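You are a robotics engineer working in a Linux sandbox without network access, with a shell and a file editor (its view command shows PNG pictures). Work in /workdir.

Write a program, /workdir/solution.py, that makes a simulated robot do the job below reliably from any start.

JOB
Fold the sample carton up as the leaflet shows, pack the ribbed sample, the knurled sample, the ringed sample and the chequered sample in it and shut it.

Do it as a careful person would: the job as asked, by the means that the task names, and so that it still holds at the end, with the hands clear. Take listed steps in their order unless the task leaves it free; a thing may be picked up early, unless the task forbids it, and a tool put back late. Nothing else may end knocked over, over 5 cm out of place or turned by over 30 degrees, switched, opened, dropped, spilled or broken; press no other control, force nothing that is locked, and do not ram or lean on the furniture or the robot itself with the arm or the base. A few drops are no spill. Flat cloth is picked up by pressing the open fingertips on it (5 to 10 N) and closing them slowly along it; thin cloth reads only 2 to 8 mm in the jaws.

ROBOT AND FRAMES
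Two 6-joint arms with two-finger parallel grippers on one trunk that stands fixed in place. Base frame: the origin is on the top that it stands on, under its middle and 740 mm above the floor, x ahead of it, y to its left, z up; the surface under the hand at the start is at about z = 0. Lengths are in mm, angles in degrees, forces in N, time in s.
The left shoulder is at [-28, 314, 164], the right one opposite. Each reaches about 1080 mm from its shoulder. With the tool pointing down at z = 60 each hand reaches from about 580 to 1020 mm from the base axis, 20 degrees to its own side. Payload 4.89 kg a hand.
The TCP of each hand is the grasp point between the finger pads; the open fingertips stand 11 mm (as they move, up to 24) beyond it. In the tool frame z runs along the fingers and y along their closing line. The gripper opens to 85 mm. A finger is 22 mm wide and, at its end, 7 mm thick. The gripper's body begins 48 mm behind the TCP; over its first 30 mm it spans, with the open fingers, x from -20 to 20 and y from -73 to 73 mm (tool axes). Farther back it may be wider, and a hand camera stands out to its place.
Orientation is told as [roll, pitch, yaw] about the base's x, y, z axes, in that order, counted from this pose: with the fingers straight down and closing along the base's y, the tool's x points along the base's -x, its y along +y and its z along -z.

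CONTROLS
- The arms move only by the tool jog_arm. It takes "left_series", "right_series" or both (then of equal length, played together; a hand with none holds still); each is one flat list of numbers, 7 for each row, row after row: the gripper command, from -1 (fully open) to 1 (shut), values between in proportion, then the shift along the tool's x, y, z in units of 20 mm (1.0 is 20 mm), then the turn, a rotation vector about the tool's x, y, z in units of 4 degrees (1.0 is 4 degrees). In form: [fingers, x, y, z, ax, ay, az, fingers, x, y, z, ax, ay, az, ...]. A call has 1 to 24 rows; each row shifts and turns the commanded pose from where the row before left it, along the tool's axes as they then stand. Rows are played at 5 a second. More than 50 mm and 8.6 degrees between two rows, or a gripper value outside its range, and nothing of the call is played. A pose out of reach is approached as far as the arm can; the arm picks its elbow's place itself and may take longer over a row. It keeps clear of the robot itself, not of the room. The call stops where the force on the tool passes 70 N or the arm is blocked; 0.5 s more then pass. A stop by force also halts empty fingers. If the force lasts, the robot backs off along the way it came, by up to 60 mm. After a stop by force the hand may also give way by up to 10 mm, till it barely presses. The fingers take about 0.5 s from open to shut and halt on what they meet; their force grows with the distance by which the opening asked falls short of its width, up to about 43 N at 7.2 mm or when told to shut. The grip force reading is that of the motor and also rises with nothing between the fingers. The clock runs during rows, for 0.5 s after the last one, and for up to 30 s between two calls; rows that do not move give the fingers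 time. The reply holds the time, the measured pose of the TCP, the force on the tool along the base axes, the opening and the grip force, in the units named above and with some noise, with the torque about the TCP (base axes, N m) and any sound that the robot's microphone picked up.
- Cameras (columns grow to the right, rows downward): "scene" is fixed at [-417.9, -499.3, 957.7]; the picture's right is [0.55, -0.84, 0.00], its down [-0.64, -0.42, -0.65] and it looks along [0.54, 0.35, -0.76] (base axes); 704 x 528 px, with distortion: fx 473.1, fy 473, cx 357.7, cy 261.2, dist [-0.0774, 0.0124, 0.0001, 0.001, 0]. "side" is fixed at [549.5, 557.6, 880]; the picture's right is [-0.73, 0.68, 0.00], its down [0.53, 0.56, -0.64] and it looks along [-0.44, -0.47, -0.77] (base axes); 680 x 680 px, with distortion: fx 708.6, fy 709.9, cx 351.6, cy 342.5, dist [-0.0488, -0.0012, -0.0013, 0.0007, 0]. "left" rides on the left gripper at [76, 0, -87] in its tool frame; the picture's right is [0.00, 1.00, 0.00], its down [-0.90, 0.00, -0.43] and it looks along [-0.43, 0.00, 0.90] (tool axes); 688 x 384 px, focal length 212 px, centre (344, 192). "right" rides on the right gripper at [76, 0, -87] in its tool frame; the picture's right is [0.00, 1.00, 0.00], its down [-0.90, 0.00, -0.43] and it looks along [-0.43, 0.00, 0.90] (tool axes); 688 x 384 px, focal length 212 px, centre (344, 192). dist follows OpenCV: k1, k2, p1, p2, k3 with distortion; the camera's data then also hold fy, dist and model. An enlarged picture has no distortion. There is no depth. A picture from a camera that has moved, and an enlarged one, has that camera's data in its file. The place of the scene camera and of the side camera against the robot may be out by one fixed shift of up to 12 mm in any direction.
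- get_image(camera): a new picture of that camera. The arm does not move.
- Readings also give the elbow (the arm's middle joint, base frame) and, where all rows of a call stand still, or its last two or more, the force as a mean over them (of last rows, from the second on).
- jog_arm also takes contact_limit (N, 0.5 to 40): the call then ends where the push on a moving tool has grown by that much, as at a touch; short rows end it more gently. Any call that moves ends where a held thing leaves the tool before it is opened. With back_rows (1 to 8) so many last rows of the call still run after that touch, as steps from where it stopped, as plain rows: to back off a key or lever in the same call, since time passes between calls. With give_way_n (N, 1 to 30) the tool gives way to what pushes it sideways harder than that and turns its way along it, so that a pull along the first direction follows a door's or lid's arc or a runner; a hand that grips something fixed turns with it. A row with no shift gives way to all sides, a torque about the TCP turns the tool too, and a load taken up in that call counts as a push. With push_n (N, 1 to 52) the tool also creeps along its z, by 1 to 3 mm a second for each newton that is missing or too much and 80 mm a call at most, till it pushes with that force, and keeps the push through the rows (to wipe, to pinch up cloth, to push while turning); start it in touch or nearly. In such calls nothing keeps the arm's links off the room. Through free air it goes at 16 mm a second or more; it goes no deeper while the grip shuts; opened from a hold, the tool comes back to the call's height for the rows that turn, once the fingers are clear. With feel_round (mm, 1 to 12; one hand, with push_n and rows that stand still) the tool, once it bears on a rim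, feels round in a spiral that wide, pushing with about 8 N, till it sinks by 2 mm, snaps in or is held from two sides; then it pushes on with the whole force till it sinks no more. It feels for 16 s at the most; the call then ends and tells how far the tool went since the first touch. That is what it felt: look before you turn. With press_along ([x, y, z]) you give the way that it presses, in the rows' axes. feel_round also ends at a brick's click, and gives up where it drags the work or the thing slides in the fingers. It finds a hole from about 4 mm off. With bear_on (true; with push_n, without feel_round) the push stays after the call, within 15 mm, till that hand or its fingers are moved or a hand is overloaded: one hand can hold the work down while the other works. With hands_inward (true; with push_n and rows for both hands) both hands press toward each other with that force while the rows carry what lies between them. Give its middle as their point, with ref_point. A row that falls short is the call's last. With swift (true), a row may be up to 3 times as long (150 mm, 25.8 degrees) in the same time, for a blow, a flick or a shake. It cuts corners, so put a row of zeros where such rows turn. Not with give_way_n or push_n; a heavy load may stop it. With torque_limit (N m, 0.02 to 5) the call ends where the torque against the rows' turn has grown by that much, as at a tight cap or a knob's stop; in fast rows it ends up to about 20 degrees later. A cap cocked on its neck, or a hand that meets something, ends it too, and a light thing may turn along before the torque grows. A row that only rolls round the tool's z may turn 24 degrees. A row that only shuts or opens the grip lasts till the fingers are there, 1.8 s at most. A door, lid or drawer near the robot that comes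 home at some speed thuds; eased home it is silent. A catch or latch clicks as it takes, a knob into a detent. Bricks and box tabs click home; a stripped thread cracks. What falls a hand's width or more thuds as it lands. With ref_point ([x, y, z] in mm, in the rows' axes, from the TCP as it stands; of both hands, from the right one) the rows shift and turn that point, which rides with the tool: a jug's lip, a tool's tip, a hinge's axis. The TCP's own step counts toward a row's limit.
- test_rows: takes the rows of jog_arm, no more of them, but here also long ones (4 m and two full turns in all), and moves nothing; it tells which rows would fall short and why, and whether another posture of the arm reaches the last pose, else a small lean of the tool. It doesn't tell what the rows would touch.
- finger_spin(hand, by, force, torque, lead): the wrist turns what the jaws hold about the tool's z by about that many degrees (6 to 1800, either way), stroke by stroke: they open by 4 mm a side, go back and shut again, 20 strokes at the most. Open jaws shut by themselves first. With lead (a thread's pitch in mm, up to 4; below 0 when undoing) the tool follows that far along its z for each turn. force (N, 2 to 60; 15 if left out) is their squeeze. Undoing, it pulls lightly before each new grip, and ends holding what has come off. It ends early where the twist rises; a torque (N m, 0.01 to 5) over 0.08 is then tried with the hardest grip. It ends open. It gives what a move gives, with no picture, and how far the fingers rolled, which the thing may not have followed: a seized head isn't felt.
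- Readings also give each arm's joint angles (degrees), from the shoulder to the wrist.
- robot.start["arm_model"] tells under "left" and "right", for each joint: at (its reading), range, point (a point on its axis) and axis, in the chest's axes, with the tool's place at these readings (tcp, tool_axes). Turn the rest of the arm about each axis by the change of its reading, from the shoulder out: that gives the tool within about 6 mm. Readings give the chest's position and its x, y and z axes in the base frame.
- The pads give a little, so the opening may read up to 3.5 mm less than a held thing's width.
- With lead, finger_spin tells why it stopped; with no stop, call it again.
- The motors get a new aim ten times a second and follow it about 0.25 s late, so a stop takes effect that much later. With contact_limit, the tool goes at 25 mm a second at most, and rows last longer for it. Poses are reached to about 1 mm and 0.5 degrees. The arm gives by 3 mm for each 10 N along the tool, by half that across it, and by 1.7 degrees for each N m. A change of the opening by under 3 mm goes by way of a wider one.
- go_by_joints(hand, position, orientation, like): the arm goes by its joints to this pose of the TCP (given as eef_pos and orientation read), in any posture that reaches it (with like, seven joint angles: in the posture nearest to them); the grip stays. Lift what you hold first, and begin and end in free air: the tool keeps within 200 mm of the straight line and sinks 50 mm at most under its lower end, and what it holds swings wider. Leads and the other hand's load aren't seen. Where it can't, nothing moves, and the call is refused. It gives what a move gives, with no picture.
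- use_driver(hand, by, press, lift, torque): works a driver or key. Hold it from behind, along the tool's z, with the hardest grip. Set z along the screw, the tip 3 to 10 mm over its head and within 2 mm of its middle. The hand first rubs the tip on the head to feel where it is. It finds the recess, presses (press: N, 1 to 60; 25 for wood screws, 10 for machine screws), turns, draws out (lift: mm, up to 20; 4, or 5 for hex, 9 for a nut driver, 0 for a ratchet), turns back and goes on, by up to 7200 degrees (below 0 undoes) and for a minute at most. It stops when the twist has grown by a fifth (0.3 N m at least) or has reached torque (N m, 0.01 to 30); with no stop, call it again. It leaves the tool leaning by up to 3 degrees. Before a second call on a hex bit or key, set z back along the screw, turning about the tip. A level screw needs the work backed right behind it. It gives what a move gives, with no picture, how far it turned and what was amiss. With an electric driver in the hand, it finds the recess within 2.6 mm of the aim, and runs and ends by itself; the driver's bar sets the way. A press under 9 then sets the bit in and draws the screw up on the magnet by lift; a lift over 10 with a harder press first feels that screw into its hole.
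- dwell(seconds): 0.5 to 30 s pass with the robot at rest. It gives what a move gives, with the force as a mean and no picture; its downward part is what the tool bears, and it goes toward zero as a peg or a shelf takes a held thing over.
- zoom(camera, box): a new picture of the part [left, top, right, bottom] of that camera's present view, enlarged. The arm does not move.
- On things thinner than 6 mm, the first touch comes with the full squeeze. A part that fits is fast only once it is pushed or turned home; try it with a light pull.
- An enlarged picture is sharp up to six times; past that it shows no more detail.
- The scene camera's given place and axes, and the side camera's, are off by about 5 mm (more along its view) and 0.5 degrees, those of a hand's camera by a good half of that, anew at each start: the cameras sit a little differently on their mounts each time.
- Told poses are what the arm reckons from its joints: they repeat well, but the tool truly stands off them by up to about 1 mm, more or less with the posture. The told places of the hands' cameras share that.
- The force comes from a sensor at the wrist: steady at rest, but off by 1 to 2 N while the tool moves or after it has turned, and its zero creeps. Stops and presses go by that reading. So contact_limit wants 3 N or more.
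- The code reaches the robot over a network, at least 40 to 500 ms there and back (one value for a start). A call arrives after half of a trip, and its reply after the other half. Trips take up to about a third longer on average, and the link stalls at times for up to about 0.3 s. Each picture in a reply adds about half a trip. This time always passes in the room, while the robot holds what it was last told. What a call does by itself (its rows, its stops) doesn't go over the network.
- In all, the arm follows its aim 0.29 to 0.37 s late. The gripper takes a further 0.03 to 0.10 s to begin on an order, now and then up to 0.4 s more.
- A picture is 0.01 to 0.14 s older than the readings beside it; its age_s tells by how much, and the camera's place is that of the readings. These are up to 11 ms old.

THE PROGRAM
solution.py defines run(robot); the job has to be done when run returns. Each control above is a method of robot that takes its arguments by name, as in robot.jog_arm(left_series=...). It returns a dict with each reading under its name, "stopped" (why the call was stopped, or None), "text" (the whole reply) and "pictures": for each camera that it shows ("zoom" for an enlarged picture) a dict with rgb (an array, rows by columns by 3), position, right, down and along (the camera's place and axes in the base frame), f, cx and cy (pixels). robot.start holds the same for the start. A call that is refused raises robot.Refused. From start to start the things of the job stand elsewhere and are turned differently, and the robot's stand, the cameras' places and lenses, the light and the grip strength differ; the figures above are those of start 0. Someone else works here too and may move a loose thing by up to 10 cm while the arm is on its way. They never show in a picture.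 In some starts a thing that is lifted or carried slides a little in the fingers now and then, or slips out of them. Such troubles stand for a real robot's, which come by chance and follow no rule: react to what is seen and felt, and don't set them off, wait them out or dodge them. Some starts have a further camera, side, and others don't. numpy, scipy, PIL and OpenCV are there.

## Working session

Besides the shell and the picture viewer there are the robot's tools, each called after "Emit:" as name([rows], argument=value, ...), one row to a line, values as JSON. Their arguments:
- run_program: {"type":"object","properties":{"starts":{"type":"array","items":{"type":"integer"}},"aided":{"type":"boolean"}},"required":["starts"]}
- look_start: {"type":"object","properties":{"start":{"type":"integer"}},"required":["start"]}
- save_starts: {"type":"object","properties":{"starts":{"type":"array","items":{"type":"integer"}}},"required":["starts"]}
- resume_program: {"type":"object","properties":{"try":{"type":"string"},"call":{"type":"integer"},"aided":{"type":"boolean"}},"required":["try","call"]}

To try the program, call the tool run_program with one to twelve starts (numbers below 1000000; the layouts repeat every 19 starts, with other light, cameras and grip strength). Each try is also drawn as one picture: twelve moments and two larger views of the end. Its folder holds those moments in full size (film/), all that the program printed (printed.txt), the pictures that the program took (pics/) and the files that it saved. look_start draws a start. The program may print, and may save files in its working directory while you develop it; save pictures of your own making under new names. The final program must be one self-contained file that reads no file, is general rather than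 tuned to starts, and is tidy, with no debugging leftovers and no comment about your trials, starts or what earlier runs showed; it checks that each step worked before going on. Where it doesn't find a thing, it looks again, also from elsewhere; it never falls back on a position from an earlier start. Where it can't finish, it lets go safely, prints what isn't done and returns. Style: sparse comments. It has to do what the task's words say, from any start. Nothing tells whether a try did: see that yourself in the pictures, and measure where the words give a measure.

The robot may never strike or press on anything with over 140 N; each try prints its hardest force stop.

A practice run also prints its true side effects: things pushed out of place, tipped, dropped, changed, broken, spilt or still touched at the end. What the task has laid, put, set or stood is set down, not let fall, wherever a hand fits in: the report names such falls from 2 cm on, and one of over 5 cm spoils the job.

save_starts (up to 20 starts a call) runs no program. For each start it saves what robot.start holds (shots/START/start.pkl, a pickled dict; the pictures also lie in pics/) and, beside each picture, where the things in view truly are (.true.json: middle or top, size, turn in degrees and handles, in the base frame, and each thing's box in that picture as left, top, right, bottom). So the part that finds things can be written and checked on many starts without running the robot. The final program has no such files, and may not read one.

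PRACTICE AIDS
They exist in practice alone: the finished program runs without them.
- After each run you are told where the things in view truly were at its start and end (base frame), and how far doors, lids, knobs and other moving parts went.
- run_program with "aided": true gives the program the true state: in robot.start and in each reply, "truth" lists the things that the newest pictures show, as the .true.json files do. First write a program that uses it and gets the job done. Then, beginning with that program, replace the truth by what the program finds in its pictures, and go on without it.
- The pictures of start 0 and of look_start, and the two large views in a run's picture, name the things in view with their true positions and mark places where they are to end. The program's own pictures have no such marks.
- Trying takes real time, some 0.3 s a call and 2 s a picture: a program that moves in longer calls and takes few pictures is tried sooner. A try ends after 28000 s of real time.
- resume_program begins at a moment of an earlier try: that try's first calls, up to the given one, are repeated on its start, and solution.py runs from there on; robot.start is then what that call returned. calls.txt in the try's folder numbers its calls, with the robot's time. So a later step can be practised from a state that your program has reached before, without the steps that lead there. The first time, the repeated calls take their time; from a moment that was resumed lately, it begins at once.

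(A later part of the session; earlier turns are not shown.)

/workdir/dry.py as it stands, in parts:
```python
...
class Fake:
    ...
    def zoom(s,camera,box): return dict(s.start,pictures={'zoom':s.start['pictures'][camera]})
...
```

Emit:
run_program(starts=[127,128,129,130,131,132,133,134,135,136,137,138])

```text
start 127: the program ran to its end; ended at 1720 s after 717 calls; force stops 0; side effects: sample board was pushed out of place; picture: runs/071_start127/film.png
truly, at the start (base frame, mm): sample carton middle [37.0, 165.0, 2.0], turned 172.0 degrees; ribbed sample middle [307.0, -293.0, 17.0], turned 66.0 degrees; sample carton inside top [37.0, 164.0, 3.0], turned 172.0 degrees; knurled sample middle [239.0, -259.0, 17.0], turned 61.0 degrees; ringed sample middle [171.0, -225.0, 17.0], turned 65.0 degrees; chequered sample middle [103.0, -192.0, 17.0], turned 62.0 degrees; sample carton leaflet middle [390.0, 105.0, 133.0], turned -97.0 degrees; sample carton left back ear middle [128.0, 40.0, 2.0], turned to 0.0 degrees (shut 90.0, open 0.0); sample board middle [207.0, -243.0, 4.0], turned 63.0 degrees
truly, at the end (base frame, mm): sample carton middle [120.0, 124.0, 2.0], turned -146.0 degrees; ribbed sample middle [84.0, 156.0, 12.0], turned 124.0 degrees; sample carton inside top [121.0, 123.0, 3.0], turned -146.0 degrees; knurled sample middle [89.0, 93.0, 12.0], turned 124.0 degrees; ringed sample middle [152.0, 148.0, 12.0], turned -146.0 degrees; chequered sample middle [158.0, 85.0, 12.0], turned 34.0 degrees; sample carton left side middle [188.0, 170.0, 27.0], turned to 89.7 degrees (shut 90.0, open 0.0); sample carton left lid wing middle [186.0, 164.0, 30.0], turned to 90.1 degrees (shut 90.0, open 0.0); sample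 carton left front ear middle [117.0, 223.0, 27.0], turned to 89.6 degrees (shut 90.0, open 0.0); sample carton leaflet middle [390.0, 105.0, 133.0], turned -97.0 degrees; sample carton wall top middle [73.0, 194.0, 53.0], turned to 83.7 degrees (shut 90.0, open 0.0); sample carton lid middle [124.0, 118.0, 50.0], turned to 93.9 degrees (shut 90.0, open 0.0); sample carton inner wall middle [75.0, 190.0, 28.0], turned to 95.4 degrees (shut 90.0, open 0.0); sample carton lid flap middle [78.0, 187.0, 27.0], turned to 85.8 degrees (shut 90.0, open 0.0); sample carton front wall middle [71.0, 196.0, 27.0], turned to 89.5 degrees (shut 90.0, open 0.0); sample carton left back ear middle [211.0, 85.0, 27.0], turned to 89.5 degrees (shut 90.0, open 0.0)
truly, parts that move: sample carton left back ear turns from 90 (shut) to 0 (open) degrees: 0 at the start, -28 to 152.3 on the way, 89.5 at the end; sample carton left front ear turns from 90 (shut) to 0 (open) degrees: 0 at the start, -28.1 to 155.2 on the way, 89.6 at the end; sample carton left side turns from 90 (shut) to 0 (open) degrees: -0 at the start, -0 to 146.9 on the way, 89.7 at the end; sample carton back wall turns from 90 (shut) to 0 (open) degrees: -0 at the start, -0.6 to 90.5 on the way, 87.6 at the end; sample carton front wall turns from 90 (shut) to 0 (open) degrees: 0 at the start, 0 to 90.5 on the way, 89.5 at the end; sample carton left lid wing turns from 90 (shut) to 0 (open) degrees: -0 at the start, -0.1 to 156.8 on the way, 90.1 at the end; sample carton right side turns from 90 (shut) to 0 (open) degrees: -0 at the start, -0 to 147 on the way, 89 at the end; sample carton wall top turns from 90 (shut) to 0 (open) degrees: 0 at the start, 0 to 84.1 on the way, 83.7 at the end
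Trying again: stopped in row 6 (right hand): the force on the tool changed by as much as was asked; the commanded pose now lies on the row's line, as far along as the tool got
Trying again: the edge is not felt where it was seen
Trying again: the sample is not where it was
Trying again: the sample is not where it was
Trying again: the sample is not where it was
Trying again: the sample is not where it was
Trying again: the sample is not where it was

start 128: the program ran to its end; ended at 1389 s after 582 calls; force stops 0; side effects: none; picture: runs/071_start128/film.png
truly, at the start (base frame, mm): sample carton middle [15.0, 216.0, 2.0], turned 173.0 degrees; ribbed sample middle [41.0, -248.0, 16.0], turned -79.0 degrees; sample carton inside top [15.0, 214.0, 3.0], turned 173.0 degrees; knurled sample middle [116.0, -237.0, 16.0], turned -84.0 degrees; ringed sample middle [191.0, -226.0, 16.0], turned -80.0 degrees; chequered sample middle [266.0, -215.0, 16.0], turned -83.0 degrees; sample carton leaflet middle [437.0, 119.0, 133.0], turned -100.0 degrees
truly, at the end (base frame, mm): sample carton middle [119.0, 128.0, 2.0], turned -142.0 degrees; ribbed sample middle [152.0, 156.0, 12.0], turned -142.0 degrees; sample carton inside top [120.0, 127.0, 3.0], turned -142.0 degrees; knurled sample middle [94.0, 95.0, 12.0], turned -142.0 degrees; ringed sample middle [162.0, 93.0, 12.0], turned -141.0 degrees; chequered sample middle [82.0, 158.0, 12.0], turned 128.0 degrees; sample carton left lid wing middle [182.0, 173.0, 32.0], turned to 90.3 degrees (shut 90.0, open 0.0); sample carton left side middle [183.0, 179.0, 27.0], turned to 90.0 degrees (shut 90.0, open 0.0); sample carton left back ear middle [213.0, 96.0, 27.0], turned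 to 89.5 degrees (shut 90.0, open 0.0); sample carton lid middle [124.0, 122.0, 52.0], turned to 92.8 degrees (shut 90.0, open 0.0); sample carton leaflet middle [437.0, 119.0, 133.0], turned -100.0 degrees; sample carton left front ear middle [108.0, 226.0, 27.0], turned to 89.6 degrees (shut 90.0, open 0.0); sample carton back wall middle [174.0, 59.0, 27.0], turned to 87.5 degrees (shut 90.0, open 0.0); sample carton wall top middle [67.0, 193.0, 53.0], turned to 82.4 degrees (shut 90.0, open 0.0); sample carton lid flap middle [72.0, 187.0, 30.0], turned to 86.9 degrees (shut 90.0, open 0.0); sample carton inner wall middle [70.0, 190.0, 28.0], turned to 96.7 degrees (shut 90.0, open 0.0)
truly, parts that move: sample carton left side turns from 90 (shut) to 0 (open) degrees: -0 at the start, -0 to 147.2 on the way, 90 at the end; sample carton left front ear turns from 90 (shut) to 0 (open) degrees: -0 at the start, -29.5 to 151.5 on the way, 89.6 at the end; sample carton left back ear turns from 90 (shut) to 0 (open) degrees: 0 at the start, -29.4 to 147.3 on the way, 89.5 at the end; sample carton back wall turns from 90 (shut) to 0 (open) degrees: -0 at the start, -1.7 to 90.5 on the way, 87.5 at the end; sample carton lid turns from 90 (shut) to 0 (open) degrees: -0 at the start, -1.1 to 92.8 on the way, 92.8 at the end; sample carton left lid wing turns from 90 (shut) to 0 (open) degrees: 0 at the start, 0 to 156 on the way, 90.3 at the end; sample carton right back ear turns from 90 (shut) to 0 (open) degrees: 0 at the start, -28.1 to 155.9 on the way, 89.5 at the end; sample carton right side turns from 90 (shut) to 0 (open) degrees: -0 at the start, -0 to 146.9 on the way, 90.6 at the end

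start 129: the program ran to its end; ended at 1238 s after 590 calls; force stops 0; side effects: none; picture: runs/071_start129/film.png
truly, at the start (base frame, mm): sample carton middle [171.0, 216.0, 2.0], turned -168.0 degrees; ribbed sample middle [342.0, -255.0, 16.0], turned 89.0 degrees; sample carton inside top [171.0, 214.0, 3.0], turned -168.0 degrees; knurled sample middle [266.0, -250.0, 16.0], turned 84.0 degrees; ringed sample middle [191.0, -245.0, 16.0], turned 88.0 degrees; chequered sample middle [115.0, -241.0, 16.0], turned 85.0 degrees; sample carton leaflet middle [426.0, 121.0, 133.0], turned -77.0 degrees; sample carton left lid wing middle [312.0, 19.0, 2.0], turned to 0.0 degrees (shut 90.0, open 0.0); sample carton left back ear middle [299.0, 129.0, 2.0], turned to 0.0 degrees (shut 90.0, open 0.0); sample board middle [230.0, -248.0, 4.0], turned 86.0 degrees; sample carton left side middle [276.0, 238.0, 2.0], turned to -0.0 degrees (shut 90.0, open 0.0); sample carton lid middle [217.0, 2.0, 2.0], turned to 0.0 degrees (shut 90.0, open 0.0)
truly, at the end (base frame, mm): sample carton middle [115.0, 140.0, 2.0], turned -139.0 degrees; ribbed sample middle [145.0, 167.0, 12.0], turned 131.0 degrees; sample carton inside top [117.0, 138.0, 3.0], turned -139.0 degrees; knurled sample middle [90.0, 106.0, 12.0], turned -140.0 degrees; ringed sample middle [157.0, 110.0, 12.0], turned 40.0 degrees; chequered sample middle [79.0, 166.0, 12.0], turned -49.0 degrees; sample carton left lid wing middle [176.0, 187.0, 32.0], turned to 90.7 degrees (shut 90.0, open 0.0); sample carton left side middle [177.0, 193.0, 27.0], turned to 89.8 degrees (shut 90.0, open 0.0); sample carton left back ear middle [210.0, 112.0, 27.0], turned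 to 89.4 degrees (shut 90.0, open 0.0); sample carton lid middle [120.0, 134.0, 52.0], turned to 92.8 degrees (shut 90.0, open 0.0); sample carton left front ear middle [100.0, 237.0, 27.0], turned to 89.6 degrees (shut 90.0, open 0.0); sample carton leaflet middle [426.0, 121.0, 133.0], turned -77.0 degrees; sample carton back wall middle [173.0, 74.0, 27.0], turned to 87.5 degrees (shut 90.0, open 0.0); sample carton wall top middle [60.0, 202.0, 53.0], turned to 88.1 degrees (shut 90.0, open 0.0); sample carton lid flap middle [66.0, 196.0, 31.0], turned to 86.9 degrees (shut 90.0, open 0.0); sample carton inner wall middle [63.0, 200.0, 28.0], turned to 91.1 degrees (shut 90.0, open 0.0)
truly, parts that move: sample carton left lid wing turns from 90 (shut) to 0 (open) degrees: 0 at the start, 0 to 157 on the way, 90.7 at the end; sample carton left back ear turns from 90 (shut) to 0 (open) degrees: 0 at the start, -27.9 to 153.3 on the way, 89.4 at the end; sample carton left side turns from 90 (shut) to 0 (open) degrees: -0 at the start, -0 to 146.6 on the way, 89.8 at the end; sample carton lid turns from 90 (shut) to 0 (open) degrees: 0 at the start, -0.8 to 92.8 on the way, 92.8 at the end; sample carton back wall turns from 90 (shut) to 0 (open) degrees: -0 at the start, -0.8 to 90.5 on the way, 87.5 at the end; sample carton front wall turns from 90 (shut) to 0 (open) degrees: -0 at the start, -0.4 to 90.5 on the way, 89.4 at the end; sample carton right side turns from 90 (shut) to 0 (open) degrees: -0 at the start, -0 to 146.7 on the way, 89.2 at the end; sample carton left front ear turns from 90 (shut) to 0 (open) degrees: -0 at the start, -27.9 to 155.3 on the way, 89.6 at the end
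Trying again: the right arm fell short
Trying again: the carton is not where it was

start 130: the program ran to its end; ended at 1214 s after 577 calls; force stops 0; side effects: none; picture: runs/071_start130/film.png
truly, at the start (base frame, mm): sample carton middle [102.0, 204.0, 2.0], turned -169.0 degrees; ribbed sample middle [4.0, -246.0, 16.0], turned -85.0 degrees; sample carton inside top [102.0, 202.0, 3.0], turned -169.0 degrees; knurled sample middle [80.0, -243.0, 16.0], turned -90.0 degrees; ringed sample middle [156.0, -239.0, 16.0], turned -85.0 degrees; chequered sample middle [232.0, -236.0, 16.0], turned -89.0 degrees; sample carton leaflet middle [453.0, 14.0, 133.0], turned -99.0 degrees; sample carton left lid wing middle [240.0, 5.0, 2.0], turned to 0.0 degrees (shut 90.0, open 0.0); sample carton left back ear middle [228.0, 115.0, 2.0], turned to 0.0 degrees (shut 90.0, open 0.0); sample carton lid flap middle [165.0, -111.0, 2.0], turned to 0.0 degrees (shut 90.0, open 0.0); sample carton lid middle [145.0, -11.0, 2.0], turned to 0.0 degrees (shut 90.0, open 0.0); sample carton back wall middle [124.0, 94.0, 2.0], turned to -0.0 degrees (shut 90.0, open 0.0)
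truly, at the end (base frame, mm): sample carton middle [264.0, 140.0, 2.0], turned 178.0 degrees; ribbed sample middle [222.0, 131.0, 12.0], turned 178.0 degrees; sample carton inside top [264.0, 138.0, 3.0], turned 178.0 degrees; knurled sample middle [253.0, 189.0, 12.0], turned 89.0 degrees; ringed sample middle [302.0, 140.0, 12.0], turned -2.0 degrees; chequered sample middle [272.0, 88.0, 12.0], turned -2.0 degrees; sample carton leaflet middle [453.0, 14.0, 133.0], turned -99.0 degrees; sample carton left lid wing middle [340.0, 133.0, 32.0], turned to 90.9 degrees (shut 90.0, open 0.0); sample carton left side middle [345.0, 137.0, 27.0], turned to 89.6 degrees (shut 90.0, open 0.0); sample carton left back ear middle [314.0, 54.0, 27.0], turned to 89.4 degrees (shut 90.0, open 0.0); sample carton lid middle [264.0, 133.0, 52.0], turned to 93.0 degrees (shut 90.0, open 0.0); sample carton back wall middle [261.0, 52.0, 27.0], turned to 87.5 degrees (shut 90.0, open 0.0); sample carton left front ear middle [319.0, 221.0, 27.0], turned to 89.6 degrees (shut 90.0, open 0.0); sample carton wall top middle [267.0, 223.0, 53.0], turned to 88.7 degrees (shut 90.0, open 0.0); sample carton lid flap middle [266.0, 215.0, 30.0], turned to 86.7 degrees (shut 90.0, open 0.0); sample carton inner wall middle [266.0, 219.0, 28.0], turned to 90.5 degrees (shut 90.0, open 0.0)
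truly, parts that move: sample carton left lid wing turns from 90 (shut) to 0 (open) degrees: 0 at the start, 0 to 156.5 on the way, 90.9 at the end; sample carton left back ear turns from 90 (shut) to 0 (open) degrees: 0 at the start, -31.7 to 155.3 on the way, 89.4 at the end; sample carton lid flap turns from 90 (shut) to 0 (open) degrees: 0 at the start, 0 to 109.7 on the way, 86.7 at the end; sample carton lid turns from 90 (shut) to 0 (open) degrees: 0 at the start, -0.8 to 93 on the way, 93 at the end; sample carton back wall turns from 90 (shut) to 0 (open) degrees: -0 at the start, -3.6 to 90.5 on the way, 87.5 at the end; sample carton left side turns from 90 (shut) to 0 (open) degrees: -0 at the start, -0 to 147.7 on the way, 89.6 at the end; sample carton left front ear turns from 90 (shut) to 0 (open) degrees: -0 at the start, -31.8 to 154 on the way, 89.6 at the end; sample carton right back ear turns from 90 (shut) to 0 (open) degrees: 0 at the start, -29.8 to 154.4 on the way, 89.4 at the end
Trying again: stopped in row 5 (right hand): the force on the tool changed by as much as was asked; the commanded pose now lies on the row's line, as far along as the tool got
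Trying again: the sample is not where it was
Trying again: stopped in row 8 (right hand): the held thing left the tool; the commanded pose is now the measured one

start 131: the program ran to its end; ended at 1147 s after 545 calls; force stops 1, the hardest at 70 N; side effects: none; picture: runs/071_start131/film.png
truly, at the start (base frame, mm): sample carton middle [66.0, 236.0, 2.0], turned -146.0 degrees; ribbed sample middle [186.0, -258.0, 16.0], turned -68.0 degrees; sample carton inside top [67.0, 234.0, 3.0], turned -146.0 degrees; knurled sample middle [257.0, -232.0, 16.0], turned -73.0 degrees; ringed sample middle [329.0, -207.0, 16.0], turned -68.0 degrees; chequered sample middle [400.0, -181.0, 16.0], turned -72.0 degrees; sample carton leaflet middle [465.0, 109.0, 133.0], turned -91.0 degrees; sample board middle [291.0, -220.0, 4.0], turned -70.0 degrees; sample carton left lid wing middle [270.0, 105.0, 2.0], turned to 0.0 degrees (shut 90.0, open 0.0); sample carton lid flap middle [245.0, -31.0, 2.0], turned to 0.0 degrees (shut 90.0, open 0.0); sample carton left back ear middle [217.0, 202.0, 2.0], turned to 0.0 degrees (shut 90.0, open 0.0); sample carton lid middle [188.0, 54.0, 2.0], turned to 0.0 degrees (shut 90.0, open 0.0)
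truly, at the end (base frame, mm): sample carton middle [229.0, 130.0, 2.0], turned -178.0 degrees; ribbed sample middle [272.0, 134.0, 12.0], turned -88.0 degrees; sample carton inside top [229.0, 129.0, 3.0], turned -178.0 degrees; knurled sample middle [188.0, 119.0, 12.0], turned 3.0 degrees; ringed sample middle [242.0, 79.0, 12.0], turned 2.0 degrees; chequered sample middle [216.0, 168.0, 12.0], turned 3.0 degrees; sample carton leaflet middle [465.0, 109.0, 133.0], turned -91.0 degrees; sample carton left lid wing middle [306.0, 129.0, 30.0], turned to 90.4 degrees (shut 90.0, open 0.0); sample carton left side middle [311.0, 133.0, 27.0], turned to 89.9 degrees (shut 90.0, open 0.0); sample carton left back ear middle [285.0, 49.0, 27.0], turned to 89.5 degrees (shut 90.0, open 0.0); sample carton lid middle [230.0, 123.0, 50.0], turned to 94.3 degrees (shut 90.0, open 0.0); sample carton back wall middle [233.0, 43.0, 27.0], turned to 87.6 degrees (shut 90.0, open 0.0); sample carton wall top middle [226.0, 214.0, 53.0], turned to 89.2 degrees (shut 90.0, open 0.0); sample carton lid flap middle [227.0, 205.0, 26.0], turned to 85.4 degrees (shut 90.0, open 0.0); sample carton inner wall middle [226.0, 210.0, 27.0], turned to 90.0 degrees (shut 90.0, open 0.0); sample carton right back ear middle [179.0, 45.0, 27.0], turned to 89.5 degrees (shut 90.0, open 0.0)
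truly, parts that move: sample carton left lid wing turns from 90 (shut) to 0 (open) degrees: 0 at the start, 0 to 156.6 on the way, 90.4 at the end; sample carton lid flap turns from 90 (shut) to 0 (open) degrees: 0 at the start, 0 to 109.3 on the way, 85.4 at the end; sample carton left back ear turns from 90 (shut) to 0 (open) degrees: 0 at the start, -27.9 to 155.9 on the way, 89.5 at the end; sample carton lid turns from 90 (shut) to 0 (open) degrees: 0 at the start, -0.7 to 94.3 on the way, 94.3 at the end; sample carton back wall turns from 90 (shut) to 0 (open) degrees: -0 at the start, -1.7 to 90.5 on the way, 87.6 at the end; sample carton left side turns from 90 (shut) to 0 (open) degrees: -0 at the start, -0 to 146.7 on the way, 89.9 at the end; sample carton right back ear turns from 90 (shut) to 0 (open) degrees: 0 at the start, -27.9 to 154.9 on the way, 89.5 at the end; sample carton right side turns from 90 (shut) to 0 (open) degrees: -0 at the start, -0 to 146.8 on the way, 89.2 at the end
Trying again: stopped in row 3 (left hand): the force on the tool passed its limit at 70 N (the readings are from after the stop); the commanded pose is now the measured one

start 132: the program ran to its end; ended at 1187 s after 583 calls; force stops 0; side effects: none; picture: runs/071_start132/film.png
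truly, at the start (base frame, mm): sample carton middle [29.0, 201.0, 2.0], turned -169.0 degrees; ribbed sample middle [42.0, -215.0, 16.0], turned -103.0 degrees; sample carton inside top [29.0, 200.0, 3.0], turned -169.0 degrees; knurled sample middle [115.0, -235.0, 16.0], turned -108.0 degrees; ringed sample middle [188.0, -255.0, 16.0], turned -104.0 degrees; chequered sample middle [262.0, -276.0, 16.0], turned -107.0 degrees; sample carton leaflet middle [450.0, 109.0, 133.0], turned -78.0 degrees
truly, at the end (base frame, mm): sample carton middle [237.0, 134.0, 2.0], turned -172.0 degrees; ribbed sample middle [201.0, 118.0, 12.0], turned 9.0 degrees; sample carton inside top [238.0, 133.0, 3.0], turned -172.0 degrees; knurled sample middle [278.0, 141.0, 12.0], turned -170.0 degrees; ringed sample middle [256.0, 87.0, 12.0], turned 98.0 degrees; chequered sample middle [220.0, 177.0, 12.0], turned -170.0 degrees; sample carton leaflet middle [450.0, 109.0, 133.0], turned -78.0 degrees; sample carton left lid wing middle [314.0, 141.0, 31.0], turned to 91.1 degrees (shut 90.0, open 0.0); sample carton left side middle [318.0, 146.0, 27.0], turned to 89.9 degrees (shut 90.0, open 0.0); sample carton left back ear middle [302.0, 60.0, 27.0], turned to 89.5 degrees (shut 90.0, open 0.0); sample carton lid middle [238.0, 127.0, 51.0], turned to 93.8 degrees (shut 90.0, open 0.0); sample carton back wall middle [250.0, 48.0, 27.0], turned to 87.6 degrees (shut 90.0, open 0.0); sample carton wall top middle [225.0, 217.0, 53.0], turned to 84.9 degrees (shut 90.0, open 0.0); sample carton lid flap middle [226.0, 209.0, 28.0], turned to 86.0 degrees (shut 90.0, open 0.0); sample carton inner wall middle [226.0, 213.0, 28.0], turned to 94.2 degrees (shut 90.0, open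 0.0); sample carton front wall middle [225.0, 220.0, 27.0], turned to 89.5 degrees (shut 90.0, open 0.0)
truly, parts that move: sample carton left side turns from 90 (shut) to 0 (open) degrees: -0 at the start, -0 to 146.7 on the way, 89.9 at the end; sample carton left back ear turns from 90 (shut) to 0 (open) degrees: 0 at the start, -27.9 to 154.2 on the way, 89.5 at the end; sample carton back wall turns from 90 (shut) to 0 (open) degrees: -0 at the start, -3 to 90.5 on the way, 87.6 at the end; sample carton right back ear turns from 90 (shut) to 0 (open) degrees: 0 at the start, -28 to 153.9 on the way, 89.5 at the end; sample carton lid turns from 90 (shut) to 0 (open) degrees: 0 at the start, -0.8 to 93.8 on the way, 93.8 at the end; sample carton right side turns from 90 (shut) to 0 (open) degrees: -0 at the start, -0 to 146.9 on the way, 89.8 at the end; sample carton left lid wing turns from 90 (shut) to 0 (open) degrees: 0 at the start, 0 to 158 on the way, 91.1 at the end; sample carton right lid wing turns from 90 (shut) to 0 (open) degrees: 0 at the start, 0 to 156.8 on the way, 92.6 at the end
Trying again: the fold is out of reach

start 133: the program ran to its end; ended at 1383 s after 614 calls; force stops 0; side effects: none; picture: runs/071_start133/film.png
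truly, at the start (base frame, mm): sample carton middle [20.0, 165.0, 2.0], turned 165.0 degrees; ribbed sample middle [97.0, -279.0, 16.0], turned -62.0 degrees; sample carton inside top [20.0, 164.0, 3.0], turned 165.0 degrees; knurled sample middle [166.0, -246.0, 16.0], turned -67.0 degrees; ringed sample middle [235.0, -214.0, 16.0], turned -63.0 degrees; chequered sample middle [304.0, -182.0, 16.0], turned -67.0 degrees; sample carton leaflet middle [410.0, 188.0, 133.0], turned -100.0 degrees; sample board middle [199.0, -231.0, 4.0], turned -65.0 degrees
truly, at the end (base frame, mm): sample carton middle [123.0, 126.0, 2.0], turned -144.0 degrees; ribbed sample middle [93.0, 91.0, 12.0], turned 37.0 degrees; sample carton inside top [124.0, 124.0, 3.0], turned -144.0 degrees; knurled sample middle [157.0, 151.0, 12.0], turned 37.0 degrees; ringed sample middle [163.0, 90.0, 12.0], turned 36.0 degrees; chequered sample middle [88.0, 153.0, 12.0], turned -53.0 degrees; sample carton leaflet middle [410.0, 188.0, 133.0], turned -100.0 degrees; sample carton left lid wing middle [187.0, 168.0, 31.0], turned to 90.7 degrees (shut 90.0, open 0.0); sample carton left side middle [189.0, 174.0, 27.0], turned to 89.7 degrees (shut 90.0, open 0.0); sample carton left front ear middle [115.0, 224.0, 27.0], turned to 89.6 degrees (shut 90.0, open 0.0); sample carton wall top middle [73.0, 193.0, 53.0], turned to 86.6 degrees (shut 90.0, open 0.0); sample carton lid middle [127.0, 120.0, 51.0], turned to 93.3 degrees (shut 90.0, open 0.0); sample carton lid flap middle [78.0, 186.0, 29.0], turned to 86.4 degrees (shut 90.0, open 0.0); sample carton inner wall middle [76.0, 190.0, 28.0], turned to 92.6 degrees (shut 90.0, open 0.0); sample carton left back ear middle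 [215.0, 90.0, 27.0], turned to 89.4 degrees (shut 90.0, open 0.0); sample carton front wall middle [71.0, 195.0, 27.0], turned to 89.4 degrees (shut 90.0, open 0.0)
truly, parts that move: sample carton left front ear turns from 90 (shut) to 0 (open) degrees: -0 at the start, -27.9 to 135.1 on the way, 89.6 at the end; sample carton left side turns from 90 (shut) to 0 (open) degrees: -0 at the start, -0 to 146.5 on the way, 89.7 at the end; sample carton left back ear turns from 90 (shut) to 0 (open) degrees: 0 at the start, -27.9 to 154.8 on the way, 89.4 at the end; sample carton back wall turns from 90 (shut) to 0 (open) degrees: -0 at the start, -2 to 90.5 on the way, 87.6 at the end; sample carton front wall turns from 90 (shut) to 0 (open) degrees: -0 at the start, -0 to 90.5 on the way, 89.4 at the end; sample carton right side turns from 90 (shut) to 0 (open) degrees: -0 at the start, -0 to 146.3 on the way, 89.9 at the end; sample carton left lid wing turns from 90 (shut) to 0 (open) degrees: 0 at the start, 0 to 157.1 on the way, 90.7 at the end; sample carton right back ear turns from 90 (shut) to 0 (open) degrees: 0 at the start, -27.9 to 155.4 on the way, 89.5 at the end

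start 134: the program ran to its end; ended at 1123 s after 496 calls; force stops 0; side effects: none; picture: runs/071_start134/film.png
truly, at the start (base frame, mm): sample carton middle [167.0, 182.0, 2.0], turned 150.0 degrees; ribbed sample middle [179.0, -278.0, 16.0], turned -75.0 degrees; sample carton inside top [166.0, 180.0, 3.0], turned 150.0 degrees; knurled sample middle [254.0, -263.0, 16.0], turned -80.0 degrees; ringed sample middle [328.0, -247.0, 16.0], turned -76.0 degrees; chequered sample middle [402.0, -231.0, 16.0], turned -80.0 degrees; sample carton leaflet middle [478.0, 69.0, 133.0], turned -104.0 degrees; sample board middle [289.0, -255.0, 4.0], turned -78.0 degrees
truly, at the end (base frame, mm): sample carton middle [279.0, 152.0, 2.0], turned 179.0 degrees; ribbed sample middle [237.0, 142.0, 12.0], turned 179.0 degrees; sample carton inside top [279.0, 151.0, 3.0], turned 179.0 degrees; knurled sample middle [323.0, 154.0, 12.0], turned -1.0 degrees; ringed sample middle [290.0, 99.0, 12.0], turned -1.0 degrees; chequered sample middle [269.0, 196.0, 12.0], turned -1.0 degrees; sample carton left side middle [360.0, 151.0, 27.0], turned to 90.0 degrees (shut 90.0, open 0.0); sample carton left lid wing middle [355.0, 146.0, 29.0], turned to 91.0 degrees (shut 90.0, open 0.0); sample carton leaflet middle [478.0, 69.0, 133.0], turned -104.0 degrees; sample carton left front ear middle [333.0, 235.0, 27.0], turned to 89.6 degrees (shut 90.0, open 0.0); sample carton wall top middle [280.0, 236.0, 53.0], turned to 90.1 degrees (shut 90.0, open 0.0); sample carton lid middle [278.0, 145.0, 49.0], turned to 94.6 degrees (shut 90.0, open 0.0); sample carton inner wall middle [280.0, 232.0, 27.0], turned to 89.2 degrees (shut 90.0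, open 0.0); sample carton front wall middle [280.0, 239.0, 27.0], turned to 89.4 degrees (shut 90.0, open 0.0); sample carton lid flap middle [280.0, 228.0, 25.0], turned to 85.0 degrees (shut 90.0, open 0.0); sample carton left back ear middle [330.0, 68.0, 27.0], turned to 89.5 degrees (shut 90.0, open 0.0)
truly, parts that move: sample carton front wall turns from 90 (shut) to 0 (open) degrees: -0 at the start, -1.9 to 90.5 on the way, 89.4 at the end; sample carton left side turns from 90 (shut) to 0 (open) degrees: -0 at the start, -0 to 146.6 on the way, 90 at the end; sample carton wall top turns from 90 (shut) to 0 (open) degrees: -0 at the start, -0.6 to 93 on the way, 90.1 at the end; sample carton left front ear turns from 90 (shut) to 0 (open) degrees: -0 at the start, -27.9 to 156.3 on the way, 89.6 at the end; sample carton inner wall turns from 90 (shut) to 0 (open) degrees: -0 at the start, -0 to 110 on the way, 89.2 at the end; sample carton right side turns from 90 (shut) to 0 (open) degrees: -0 at the start, -0 to 146.9 on the way, 89.7 at the end; sample carton back wall turns from 90 (shut) to 0 (open) degrees: -0 at the start, -0.7 to 90.5 on the way, 87.7 at the end; sample carton right front ear turns from 90 (shut) to 0 (open) degrees: -0 at the start, -28.2 to 154.5 on the way, 89.6 at the end
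Trying again: the edge is not felt where it was seen

start 135: the program ran to its end; ended at 1277 s after 554 calls; force stops 0; side effects: none; picture: runs/071_start135/film.png
truly, at the start (base frame, mm): sample carton middle [72.0, 180.0, 2.0], turned 156.0 degrees; ribbed sample middle [386.0, -244.0, 16.0], turned 122.0 degrees; sample carton inside top [71.0, 178.0, 3.0], turned 156.0 degrees; knurled sample middle [319.0, -281.0, 16.0], turned 117.0 degrees; ringed sample middle [253.0, -319.0, 16.0], turned 122.0 degrees; chequered sample middle [187.0, -356.0, 16.0], turned 118.0 degrees; sample carton leaflet middle [449.0, 85.0, 133.0], turned -80.0 degrees
truly, at the end (base frame, mm): sample carton middle [142.0, 78.0, 2.0], turned -141.0 degrees; ribbed sample middle [117.0, 45.0, 12.0], turned 130.0 degrees; sample carton inside top [143.0, 76.0, 3.0], turned -141.0 degrees; knurled sample middle [106.0, 106.0, 12.0], turned 130.0 degrees; ringed sample middle [172.0, 103.0, 12.0], turned -51.0 degrees; chequered sample middle [183.0, 47.0, 12.0], turned -140.0 degrees; sample carton left side middle [205.0, 129.0, 27.0], turned to 89.5 degrees (shut 90.0, open 0.0); sample carton left lid wing middle [203.0, 122.0, 31.0], turned to 93.4 degrees (shut 90.0, open 0.0); sample carton left front ear middle [130.0, 176.0, 27.0], turned to 89.6 degrees (shut 90.0, open 0.0); sample carton wall top middle [89.0, 142.0, 53.0], turned to 87.6 degrees (shut 90.0, open 0.0); sample carton lid middle [146.0, 72.0, 50.0], turned to 93.8 degrees (shut 90.0, open 0.0); sample carton lid flap middle [94.0, 136.0, 27.0], turned to 85.9 degrees (shut 90.0, open 0.0); sample carton inner wall middle [92.0, 139.0, 28.0], turned to 91.6 degrees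 (shut 90.0, open 0.0); sample carton front wall middle [87.0, 145.0, 27.0], turned to 89.4 degrees (shut 90.0, open 0.0); sample carton left back ear middle [236.0, 47.0, 27.0], turned to 89.4 degrees (shut 90.0, open 0.0); sample carton leaflet middle [449.0, 85.0, 133.0], turned -80.0 degrees
truly, parts that move: sample carton left front ear turns from 90 (shut) to 0 (open) degrees: -0 at the start, -30.9 to 155.8 on the way, 89.6 at the end; sample carton left side turns from 90 (shut) to 0 (open) degrees: -0 at the start, -0 to 147.5 on the way, 89.5 at the end; sample carton front wall turns from 90 (shut) to 0 (open) degrees: -0 at the start, -0 to 90.5 on the way, 89.4 at the end; sample carton wall top turns from 90 (shut) to 0 (open) degrees: -0 at the start, -0 to 91.3 on the way, 87.6 at the end; sample carton inner wall turns from 90 (shut) to 0 (open) degrees: -0 at the start, -0 to 109.2 on the way, 91.6 at the end; sample carton back wall turns from 90 (shut) to 0 (open) degrees: -0 at the start, -1.7 to 90.5 on the way, 87.6 at the end; sample carton left back ear turns from 90 (shut) to 0 (open) degrees: 0 at the start, -30.8 to 132.4 on the way, 89.4 at the end; sample carton right side turns from 90 (shut) to 0 (open) degrees: -0 at the start, -0 to 146.7 on the way, 89.8 at the end

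start 136: the program ran to its end; ended at 1237 s after 525 calls; force stops 0; side effects: none; picture: runs/071_start136/film.png
truly, at the start (base frame, mm): sample carton middle [35.0, 168.0, 2.0], turned -176.0 degrees; ribbed sample middle [23.0, -245.0, 16.0], turned -97.0 degrees; sample carton inside top [35.0, 166.0, 3.0], turned -176.0 degrees; knurled sample middle [97.0, -258.0, 16.0], turned -102.0 degrees; ringed sample middle [172.0, -270.0, 16.0], turned -98.0 degrees; chequered sample middle [247.0, -283.0, 16.0], turned -101.0 degrees; sample carton leaflet middle [425.0, 103.0, 133.0], turned -81.0 degrees; sample carton left lid wing middle [146.0, -48.0, 2.0], turned to 0.0 degrees (shut 90.0, open 0.0); sample carton left back ear middle [149.0, 63.0, 2.0], turned to 0.0 degrees (shut 90.0, open 0.0)
truly, at the end (base frame, mm): sample carton middle [136.0, 111.0, 2.0], turned -139.0 degrees; ribbed sample middle [109.0, 74.0, 12.0], turned -138.0 degrees; sample carton inside top [137.0, 110.0, 3.0], turned -139.0 degrees; knurled sample middle [165.0, 137.0, 12.0], turned -139.0 degrees; ringed sample middle [181.0, 79.0, 12.0], turned -49.0 degrees; chequered sample middle [97.0, 139.0, 12.0], turned -138.0 degrees; sample carton left side middle [197.0, 165.0, 27.0], turned to 89.6 degrees (shut 90.0, open 0.0); sample carton left lid wing middle [197.0, 159.0, 30.0], turned to 90.0 degrees (shut 90.0, open 0.0); sample carton left front ear middle [120.0, 208.0, 27.0], turned to 89.6 degrees (shut 90.0, open 0.0); sample carton wall top middle [81.0, 174.0, 53.0], turned to 82.6 degrees (shut 90.0, open 0.0); sample carton lid middle [141.0, 106.0, 50.0], turned to 94.1 degrees (shut 90.0, open 0.0); sample carton inner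 wall middle [83.0, 171.0, 28.0], turned to 96.5 degrees (shut 90.0, open 0.0); sample carton lid flap middle [86.0, 168.0, 27.0], turned to 85.7 degrees (shut 90.0, open 0.0); sample carton front wall middle [79.0, 176.0, 27.0], turned to 89.5 degrees (shut 90.0, open 0.0); sample carton left back ear middle [231.0, 84.0, 27.0], turned to 89.4 degrees (shut 90.0, open 0.0); sample carton leaflet middle [425.0, 103.0, 133.0], turned -81.0 degrees
truly, parts that move: sample carton left lid wing turns from 90 (shut) to 0 (open) degrees: 0 at the start, 0 to 156.6 on the way, 90 at the end; sample carton left back ear turns from 90 (shut) to 0 (open) degrees: 0 at the start, -27.9 to 156.4 on the way, 89.4 at the end; sample carton left side turns from 90 (shut) to 0 (open) degrees: -0 at the start, -0 to 146.8 on the way, 89.6 at the end; sample carton left front ear turns from 90 (shut) to 0 (open) degrees: -0 at the start, -27.9 to 154.8 on the way, 89.6 at the end; sample carton back wall turns from 90 (shut) to 0 (open) degrees: -0 at the start, -1.8 to 90.5 on the way, 87.6 at the end; sample carton lid turns from 90 (shut) to 0 (open) degrees: 0 at the start, -1.1 to 94.1 on the way, 94.1 at the end; sample carton right back ear turns from 90 (shut) to 0 (open) degrees: 0 at the start, -27.9 to 155.3 on the way, 89.6 at the end; sample carton right side turns from 90 (shut) to 0 (open) degrees: -0 at the start, -0 to 146.7 on the way, 88.9 at the end

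start 137: the program ran to its end; ended at 1333 s after 571 calls; force stops 1, the hardest at 70 N; side effects: none; picture: runs/071_start137/film.png
truly, at the start (base frame, mm): sample carton middle [41.0, 228.0, 2.0], turned -163.0 degrees; ribbed sample middle [238.0, -405.0, 16.0], turned 15.0 degrees; sample carton inside top [41.0, 226.0, 3.0], turned -163.0 degrees; knurled sample middle [221.0, -331.0, 16.0], turned 10.0 degrees; ringed sample middle [204.0, -257.0, 16.0], turned 15.0 degrees; chequered sample middle [188.0, -183.0, 16.0], turned 11.0 degrees; sample carton leaflet middle [454.0, 118.0, 133.0], turned -88.0 degrees; sample carton left lid wing middle [198.0, 42.0, 2.0], turned to 0.0 degrees (shut 90.0, open 0.0); sample carton lid flap middle [133.0, -80.0, 2.0], turned to 0.0 degrees (shut 90.0, open 0.0); sample carton left back ear middle [175.0, 151.0, 2.0], turned to 0.0 degrees (shut 90.0, open 0.0); sample carton lid middle [104.0, 18.0, 2.0], turned to 0.0 degrees (shut 90.0, open 0.0)
truly, at the end (base frame, mm): sample carton middle [223.0, 136.0, 2.0], turned -172.0 degrees; ribbed sample middle [264.0, 142.0, 12.0], turned 8.0 degrees; sample carton inside top [223.0, 134.0, 3.0], turned -172.0 degrees; knurled sample middle [242.0, 83.0, 12.0], turned -82.0 degrees; ringed sample middle [186.0, 118.0, 12.0], turned 98.0 degrees; chequered sample middle [205.0, 177.0, 12.0], turned -82.0 degrees; sample carton leaflet middle [454.0, 118.0, 133.0], turned -88.0 degrees; sample carton left lid wing middle [299.0, 142.0, 30.0], turned to 90.3 degrees (shut 90.0, open 0.0); sample carton left side middle [303.0, 147.0, 27.0], turned to 89.6 degrees (shut 90.0, open 0.0); sample carton left back ear middle [287.0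, 60.0, 27.0], turned to 89.5 degrees (shut 90.0, open 0.0); sample carton lid middle [224.0, 129.0, 50.0], turned to 94.3 degrees (shut 90.0, open 0.0); sample carton back wall middle [235.0, 49.0, 27.0], turned to 87.6 degrees (shut 90.0, open 0.0); sample carton left front ear middle [263.0, 226.0, 27.0], turned to 89.6 degrees (shut 90.0, open 0.0); sample carton wall top middle [211.0, 218.0, 53.0], turned to 88.9 degrees (shut 90.0, open 0.0); sample carton lid flap middle [212.0, 210.0, 26.0], turned to 85.5 degrees (shut 90.0, open 0.0); sample carton inner wall middle [211.0, 214.0, 28.0], turned to 90.3 degrees (shut 90.0, open 0.0)
truly, parts that move: sample carton left lid wing turns from 90 (shut) to 0 (open) degrees: 0 at the start, 0 to 157.4 on the way, 90.3 at the end; sample carton lid flap turns from 90 (shut) to 0 (open) degrees: 0 at the start, 0 to 107.1 on the way, 85.5 at the end; sample carton left back ear turns from 90 (shut) to 0 (open) degrees: 0 at the start, -27.6 to 155.1 on the way, 89.5 at the end; sample carton lid turns from 90 (shut) to 0 (open) degrees: 0 at the start, -1 to 94.3 on the way, 94.3 at the end; sample carton left side turns from 90 (shut) to 0 (open) degrees: -0 at the start, -0 to 146.1 on the way, 89.6 at the end; sample carton back wall turns from 90 (shut) to 0 (open) degrees: -0 at the start, -3.5 to 90.5 on the way, 87.6 at the end; sample carton right back ear turns from 90 (shut) to 0 (open) degrees: 0 at the start, -27.9 to 155.8 on the way, 89.5 at the end; sample carton right side turns from 90 (shut) to 0 (open) degrees: -0 at the start, -0 to 146.8 on the way, 89.6 at the end
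Trying again: stopped in row 2 (right hand): the force on the tool passed its limit at 70 N (the readings are from after the stop); the commanded pose is now the measured one
Trying again: there is no clear way for the arms

start 138: the program ran to its end; ended at 1125 s after 524 calls; force stops 0; side effects: none; picture: runs/071_start138/film.png
truly, at the start (base frame, mm): sample carton middle [175.0, 230.0, 2.0], turned 174.0 degrees; ribbed sample middle [70.0, -174.0, 16.0], turned -119.0 degrees; sample carton inside top [174.0, 228.0, 3.0], turned 174.0 degrees; knurled sample middle [135.0, -213.0, 16.0], turned -124.0 degrees; ringed sample middle [200.0, -253.0, 16.0], turned -120.0 degrees; chequered sample middle [264.0, -293.0, 16.0], turned -123.0 degrees; sample carton leaflet middle [480.0, 76.0, 133.0], turned -91.0 degrees
truly, at the end (base frame, mm): sample carton middle [270.0, 153.0, 2.0], turned -168.0 degrees; ribbed sample middle [309.0, 163.0, 12.0], turned -168.0 degrees; sample carton inside top [270.0, 151.0, 3.0], turned -168.0 degrees; knurled sample middle [292.0, 103.0, 12.0], turned 102.0 degrees; ringed sample middle [234.0, 135.0, 12.0], turned 12.0 degrees; chequered sample middle [250.0, 193.0, 12.0], turned -168.0 degrees; sample carton leaflet middle [480.0, 76.0, 133.0], turned -91.0 degrees; sample carton left lid wing middle [346.0, 164.0, 31.0], turned to 90.6 degrees (shut 90.0, open 0.0); sample carton left side middle [350.0, 169.0, 27.0], turned to 89.8 degrees (shut 90.0, open 0.0); sample carton left back ear middle [339.0, 82.0, 27.0], turned to 89.5 degrees (shut 90.0, open 0.0); sample carton lid middle [271.0, 146.0, 51.0], turned to 93.6 degrees (shut 90.0, open 0.0); sample carton back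 wall middle [288.0, 67.0, 27.0], turned to 87.6 degrees (shut 90.0, open 0.0); sample carton left front ear middle [304.0, 245.0, 27.0], turned to 89.6 degrees (shut 90.0, open 0.0); sample carton wall top middle [253.0, 235.0, 53.0], turned to 86.3 degrees (shut 90.0, open 0.0); sample carton lid flap middle [255.0, 227.0, 28.0], turned to 86.1 degrees (shut 90.0, open 0.0); sample carton inner wall middle [254.0, 231.0, 28.0], turned to 92.9 degrees (shut 90.0, open 0.0)
truly, parts that move: sample carton left side turns from 90 (shut) to 0 (open) degrees: -0 at the start, -0 to 146.6 on the way, 89.8 at the end; sample carton back wall turns from 90 (shut) to 0 (open) degrees: -0 at the start, -1.7 to 90.5 on the way, 87.6 at the end; sample carton left back ear turns from 90 (shut) to 0 (open) degrees: 0 at the start, -27.9 to 153.3 on the way, 89.5 at the end; sample carton front wall turns from 90 (shut) to 0 (open) degrees: -0 at the start, -0.8 to 90.5 on the way, 89.4 at the end; sample carton right side turns from 90 (shut) to 0 (open) degrees: -0 at the start, -0 to 146.8 on the way, 89.6 at the end; sample carton left front ear turns from 90 (shut) to 0 (open) degrees: -0 at the start, -27.9 to 155.5 on the way, 89.6 at the end; sample carton right back ear turns from 90 (shut) to 0 (open) degrees: 0 at the start, -27.9 to 156 on the way, 89.4 at the end; sample carton lid turns from 90 (shut) to 0 (open) degrees: 0 at the start, -1 to 93.6 on the way, 93.6 at the end
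```

```bash
cd /workdir; cmp solution.py runs/071_start138/solution.py && cmp solution.py bak8/solution_clean4.py && echo same; grep -n "open(\|pickle\|truth\|print(" solution.py; grep -n "#" solution.py | cut -c1-150; ls runs/071_start127/film; python3 - <<'E'
import cv2,numpy as np,glob,os
g=[]
for n in range(127,139):
    d=f'runs/071_start{n}'
    f=sorted(glob.glob(d+'/pics/*zoom.png'))[-1]
    im=cv2.resize(cv2.imread(f),(460,257)); cv2.putText(im,str(n),(5,22),0,.8,(0,255,0),2); g.append(im)
cv2.imwrite('tmp/v.png',np.vstack([np.hstack(g[i:i+3]) for i in range(0,12,3)]))
E
```

```text
same
1708:        print('Trying again:', why)
1849:        print('Not done: %s. Reason: %s.' % ('; '.join(steps), why))
55:# The arms
290:            # Card that springs off a pushing finger counts as a lost load; that is no reason to end.
317:# The carton, in a frame at the middle of its base: u along x, v along y toward the front wall
379:        # A flat panel may lie under the mast's foot, but not the lid once its edges stand up.
660:            # A raised lid stands less exactly than the walls do, and gets twice the room.
835:        # A finger that leans far across a wall would wedge the carton away.
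978:        # Where room is short, the sample may come down on one edge first.
1056:            # The hand lets go only where it has room to rise.
1070:# Pictures
1079:# From -1 (unlike) to 1 (like), by the logarithms of warmth, greenness and brightness against those of the table.
1324:# The ways that creases which bend together are found standing.
1351:    # The ears of a flat side lie flat too, though the mast may hide one.
1561:        # After an alarm that a fresh look did not bear out, the look counts.
1616:        # A crease that is held bent springs back less; the flap is to stay springy.
1757:        # The fingers at a side slot reach over the next end slot, so the side slots are filled first.
00_0s.png
01_53s.png
02_89s.png
03_163s.png
04_243s.png
05_392s.png
06_550s.png
07_822s.png
08_963s.png
09_1187s.png
10_1395s.png
11_1720s.png
```

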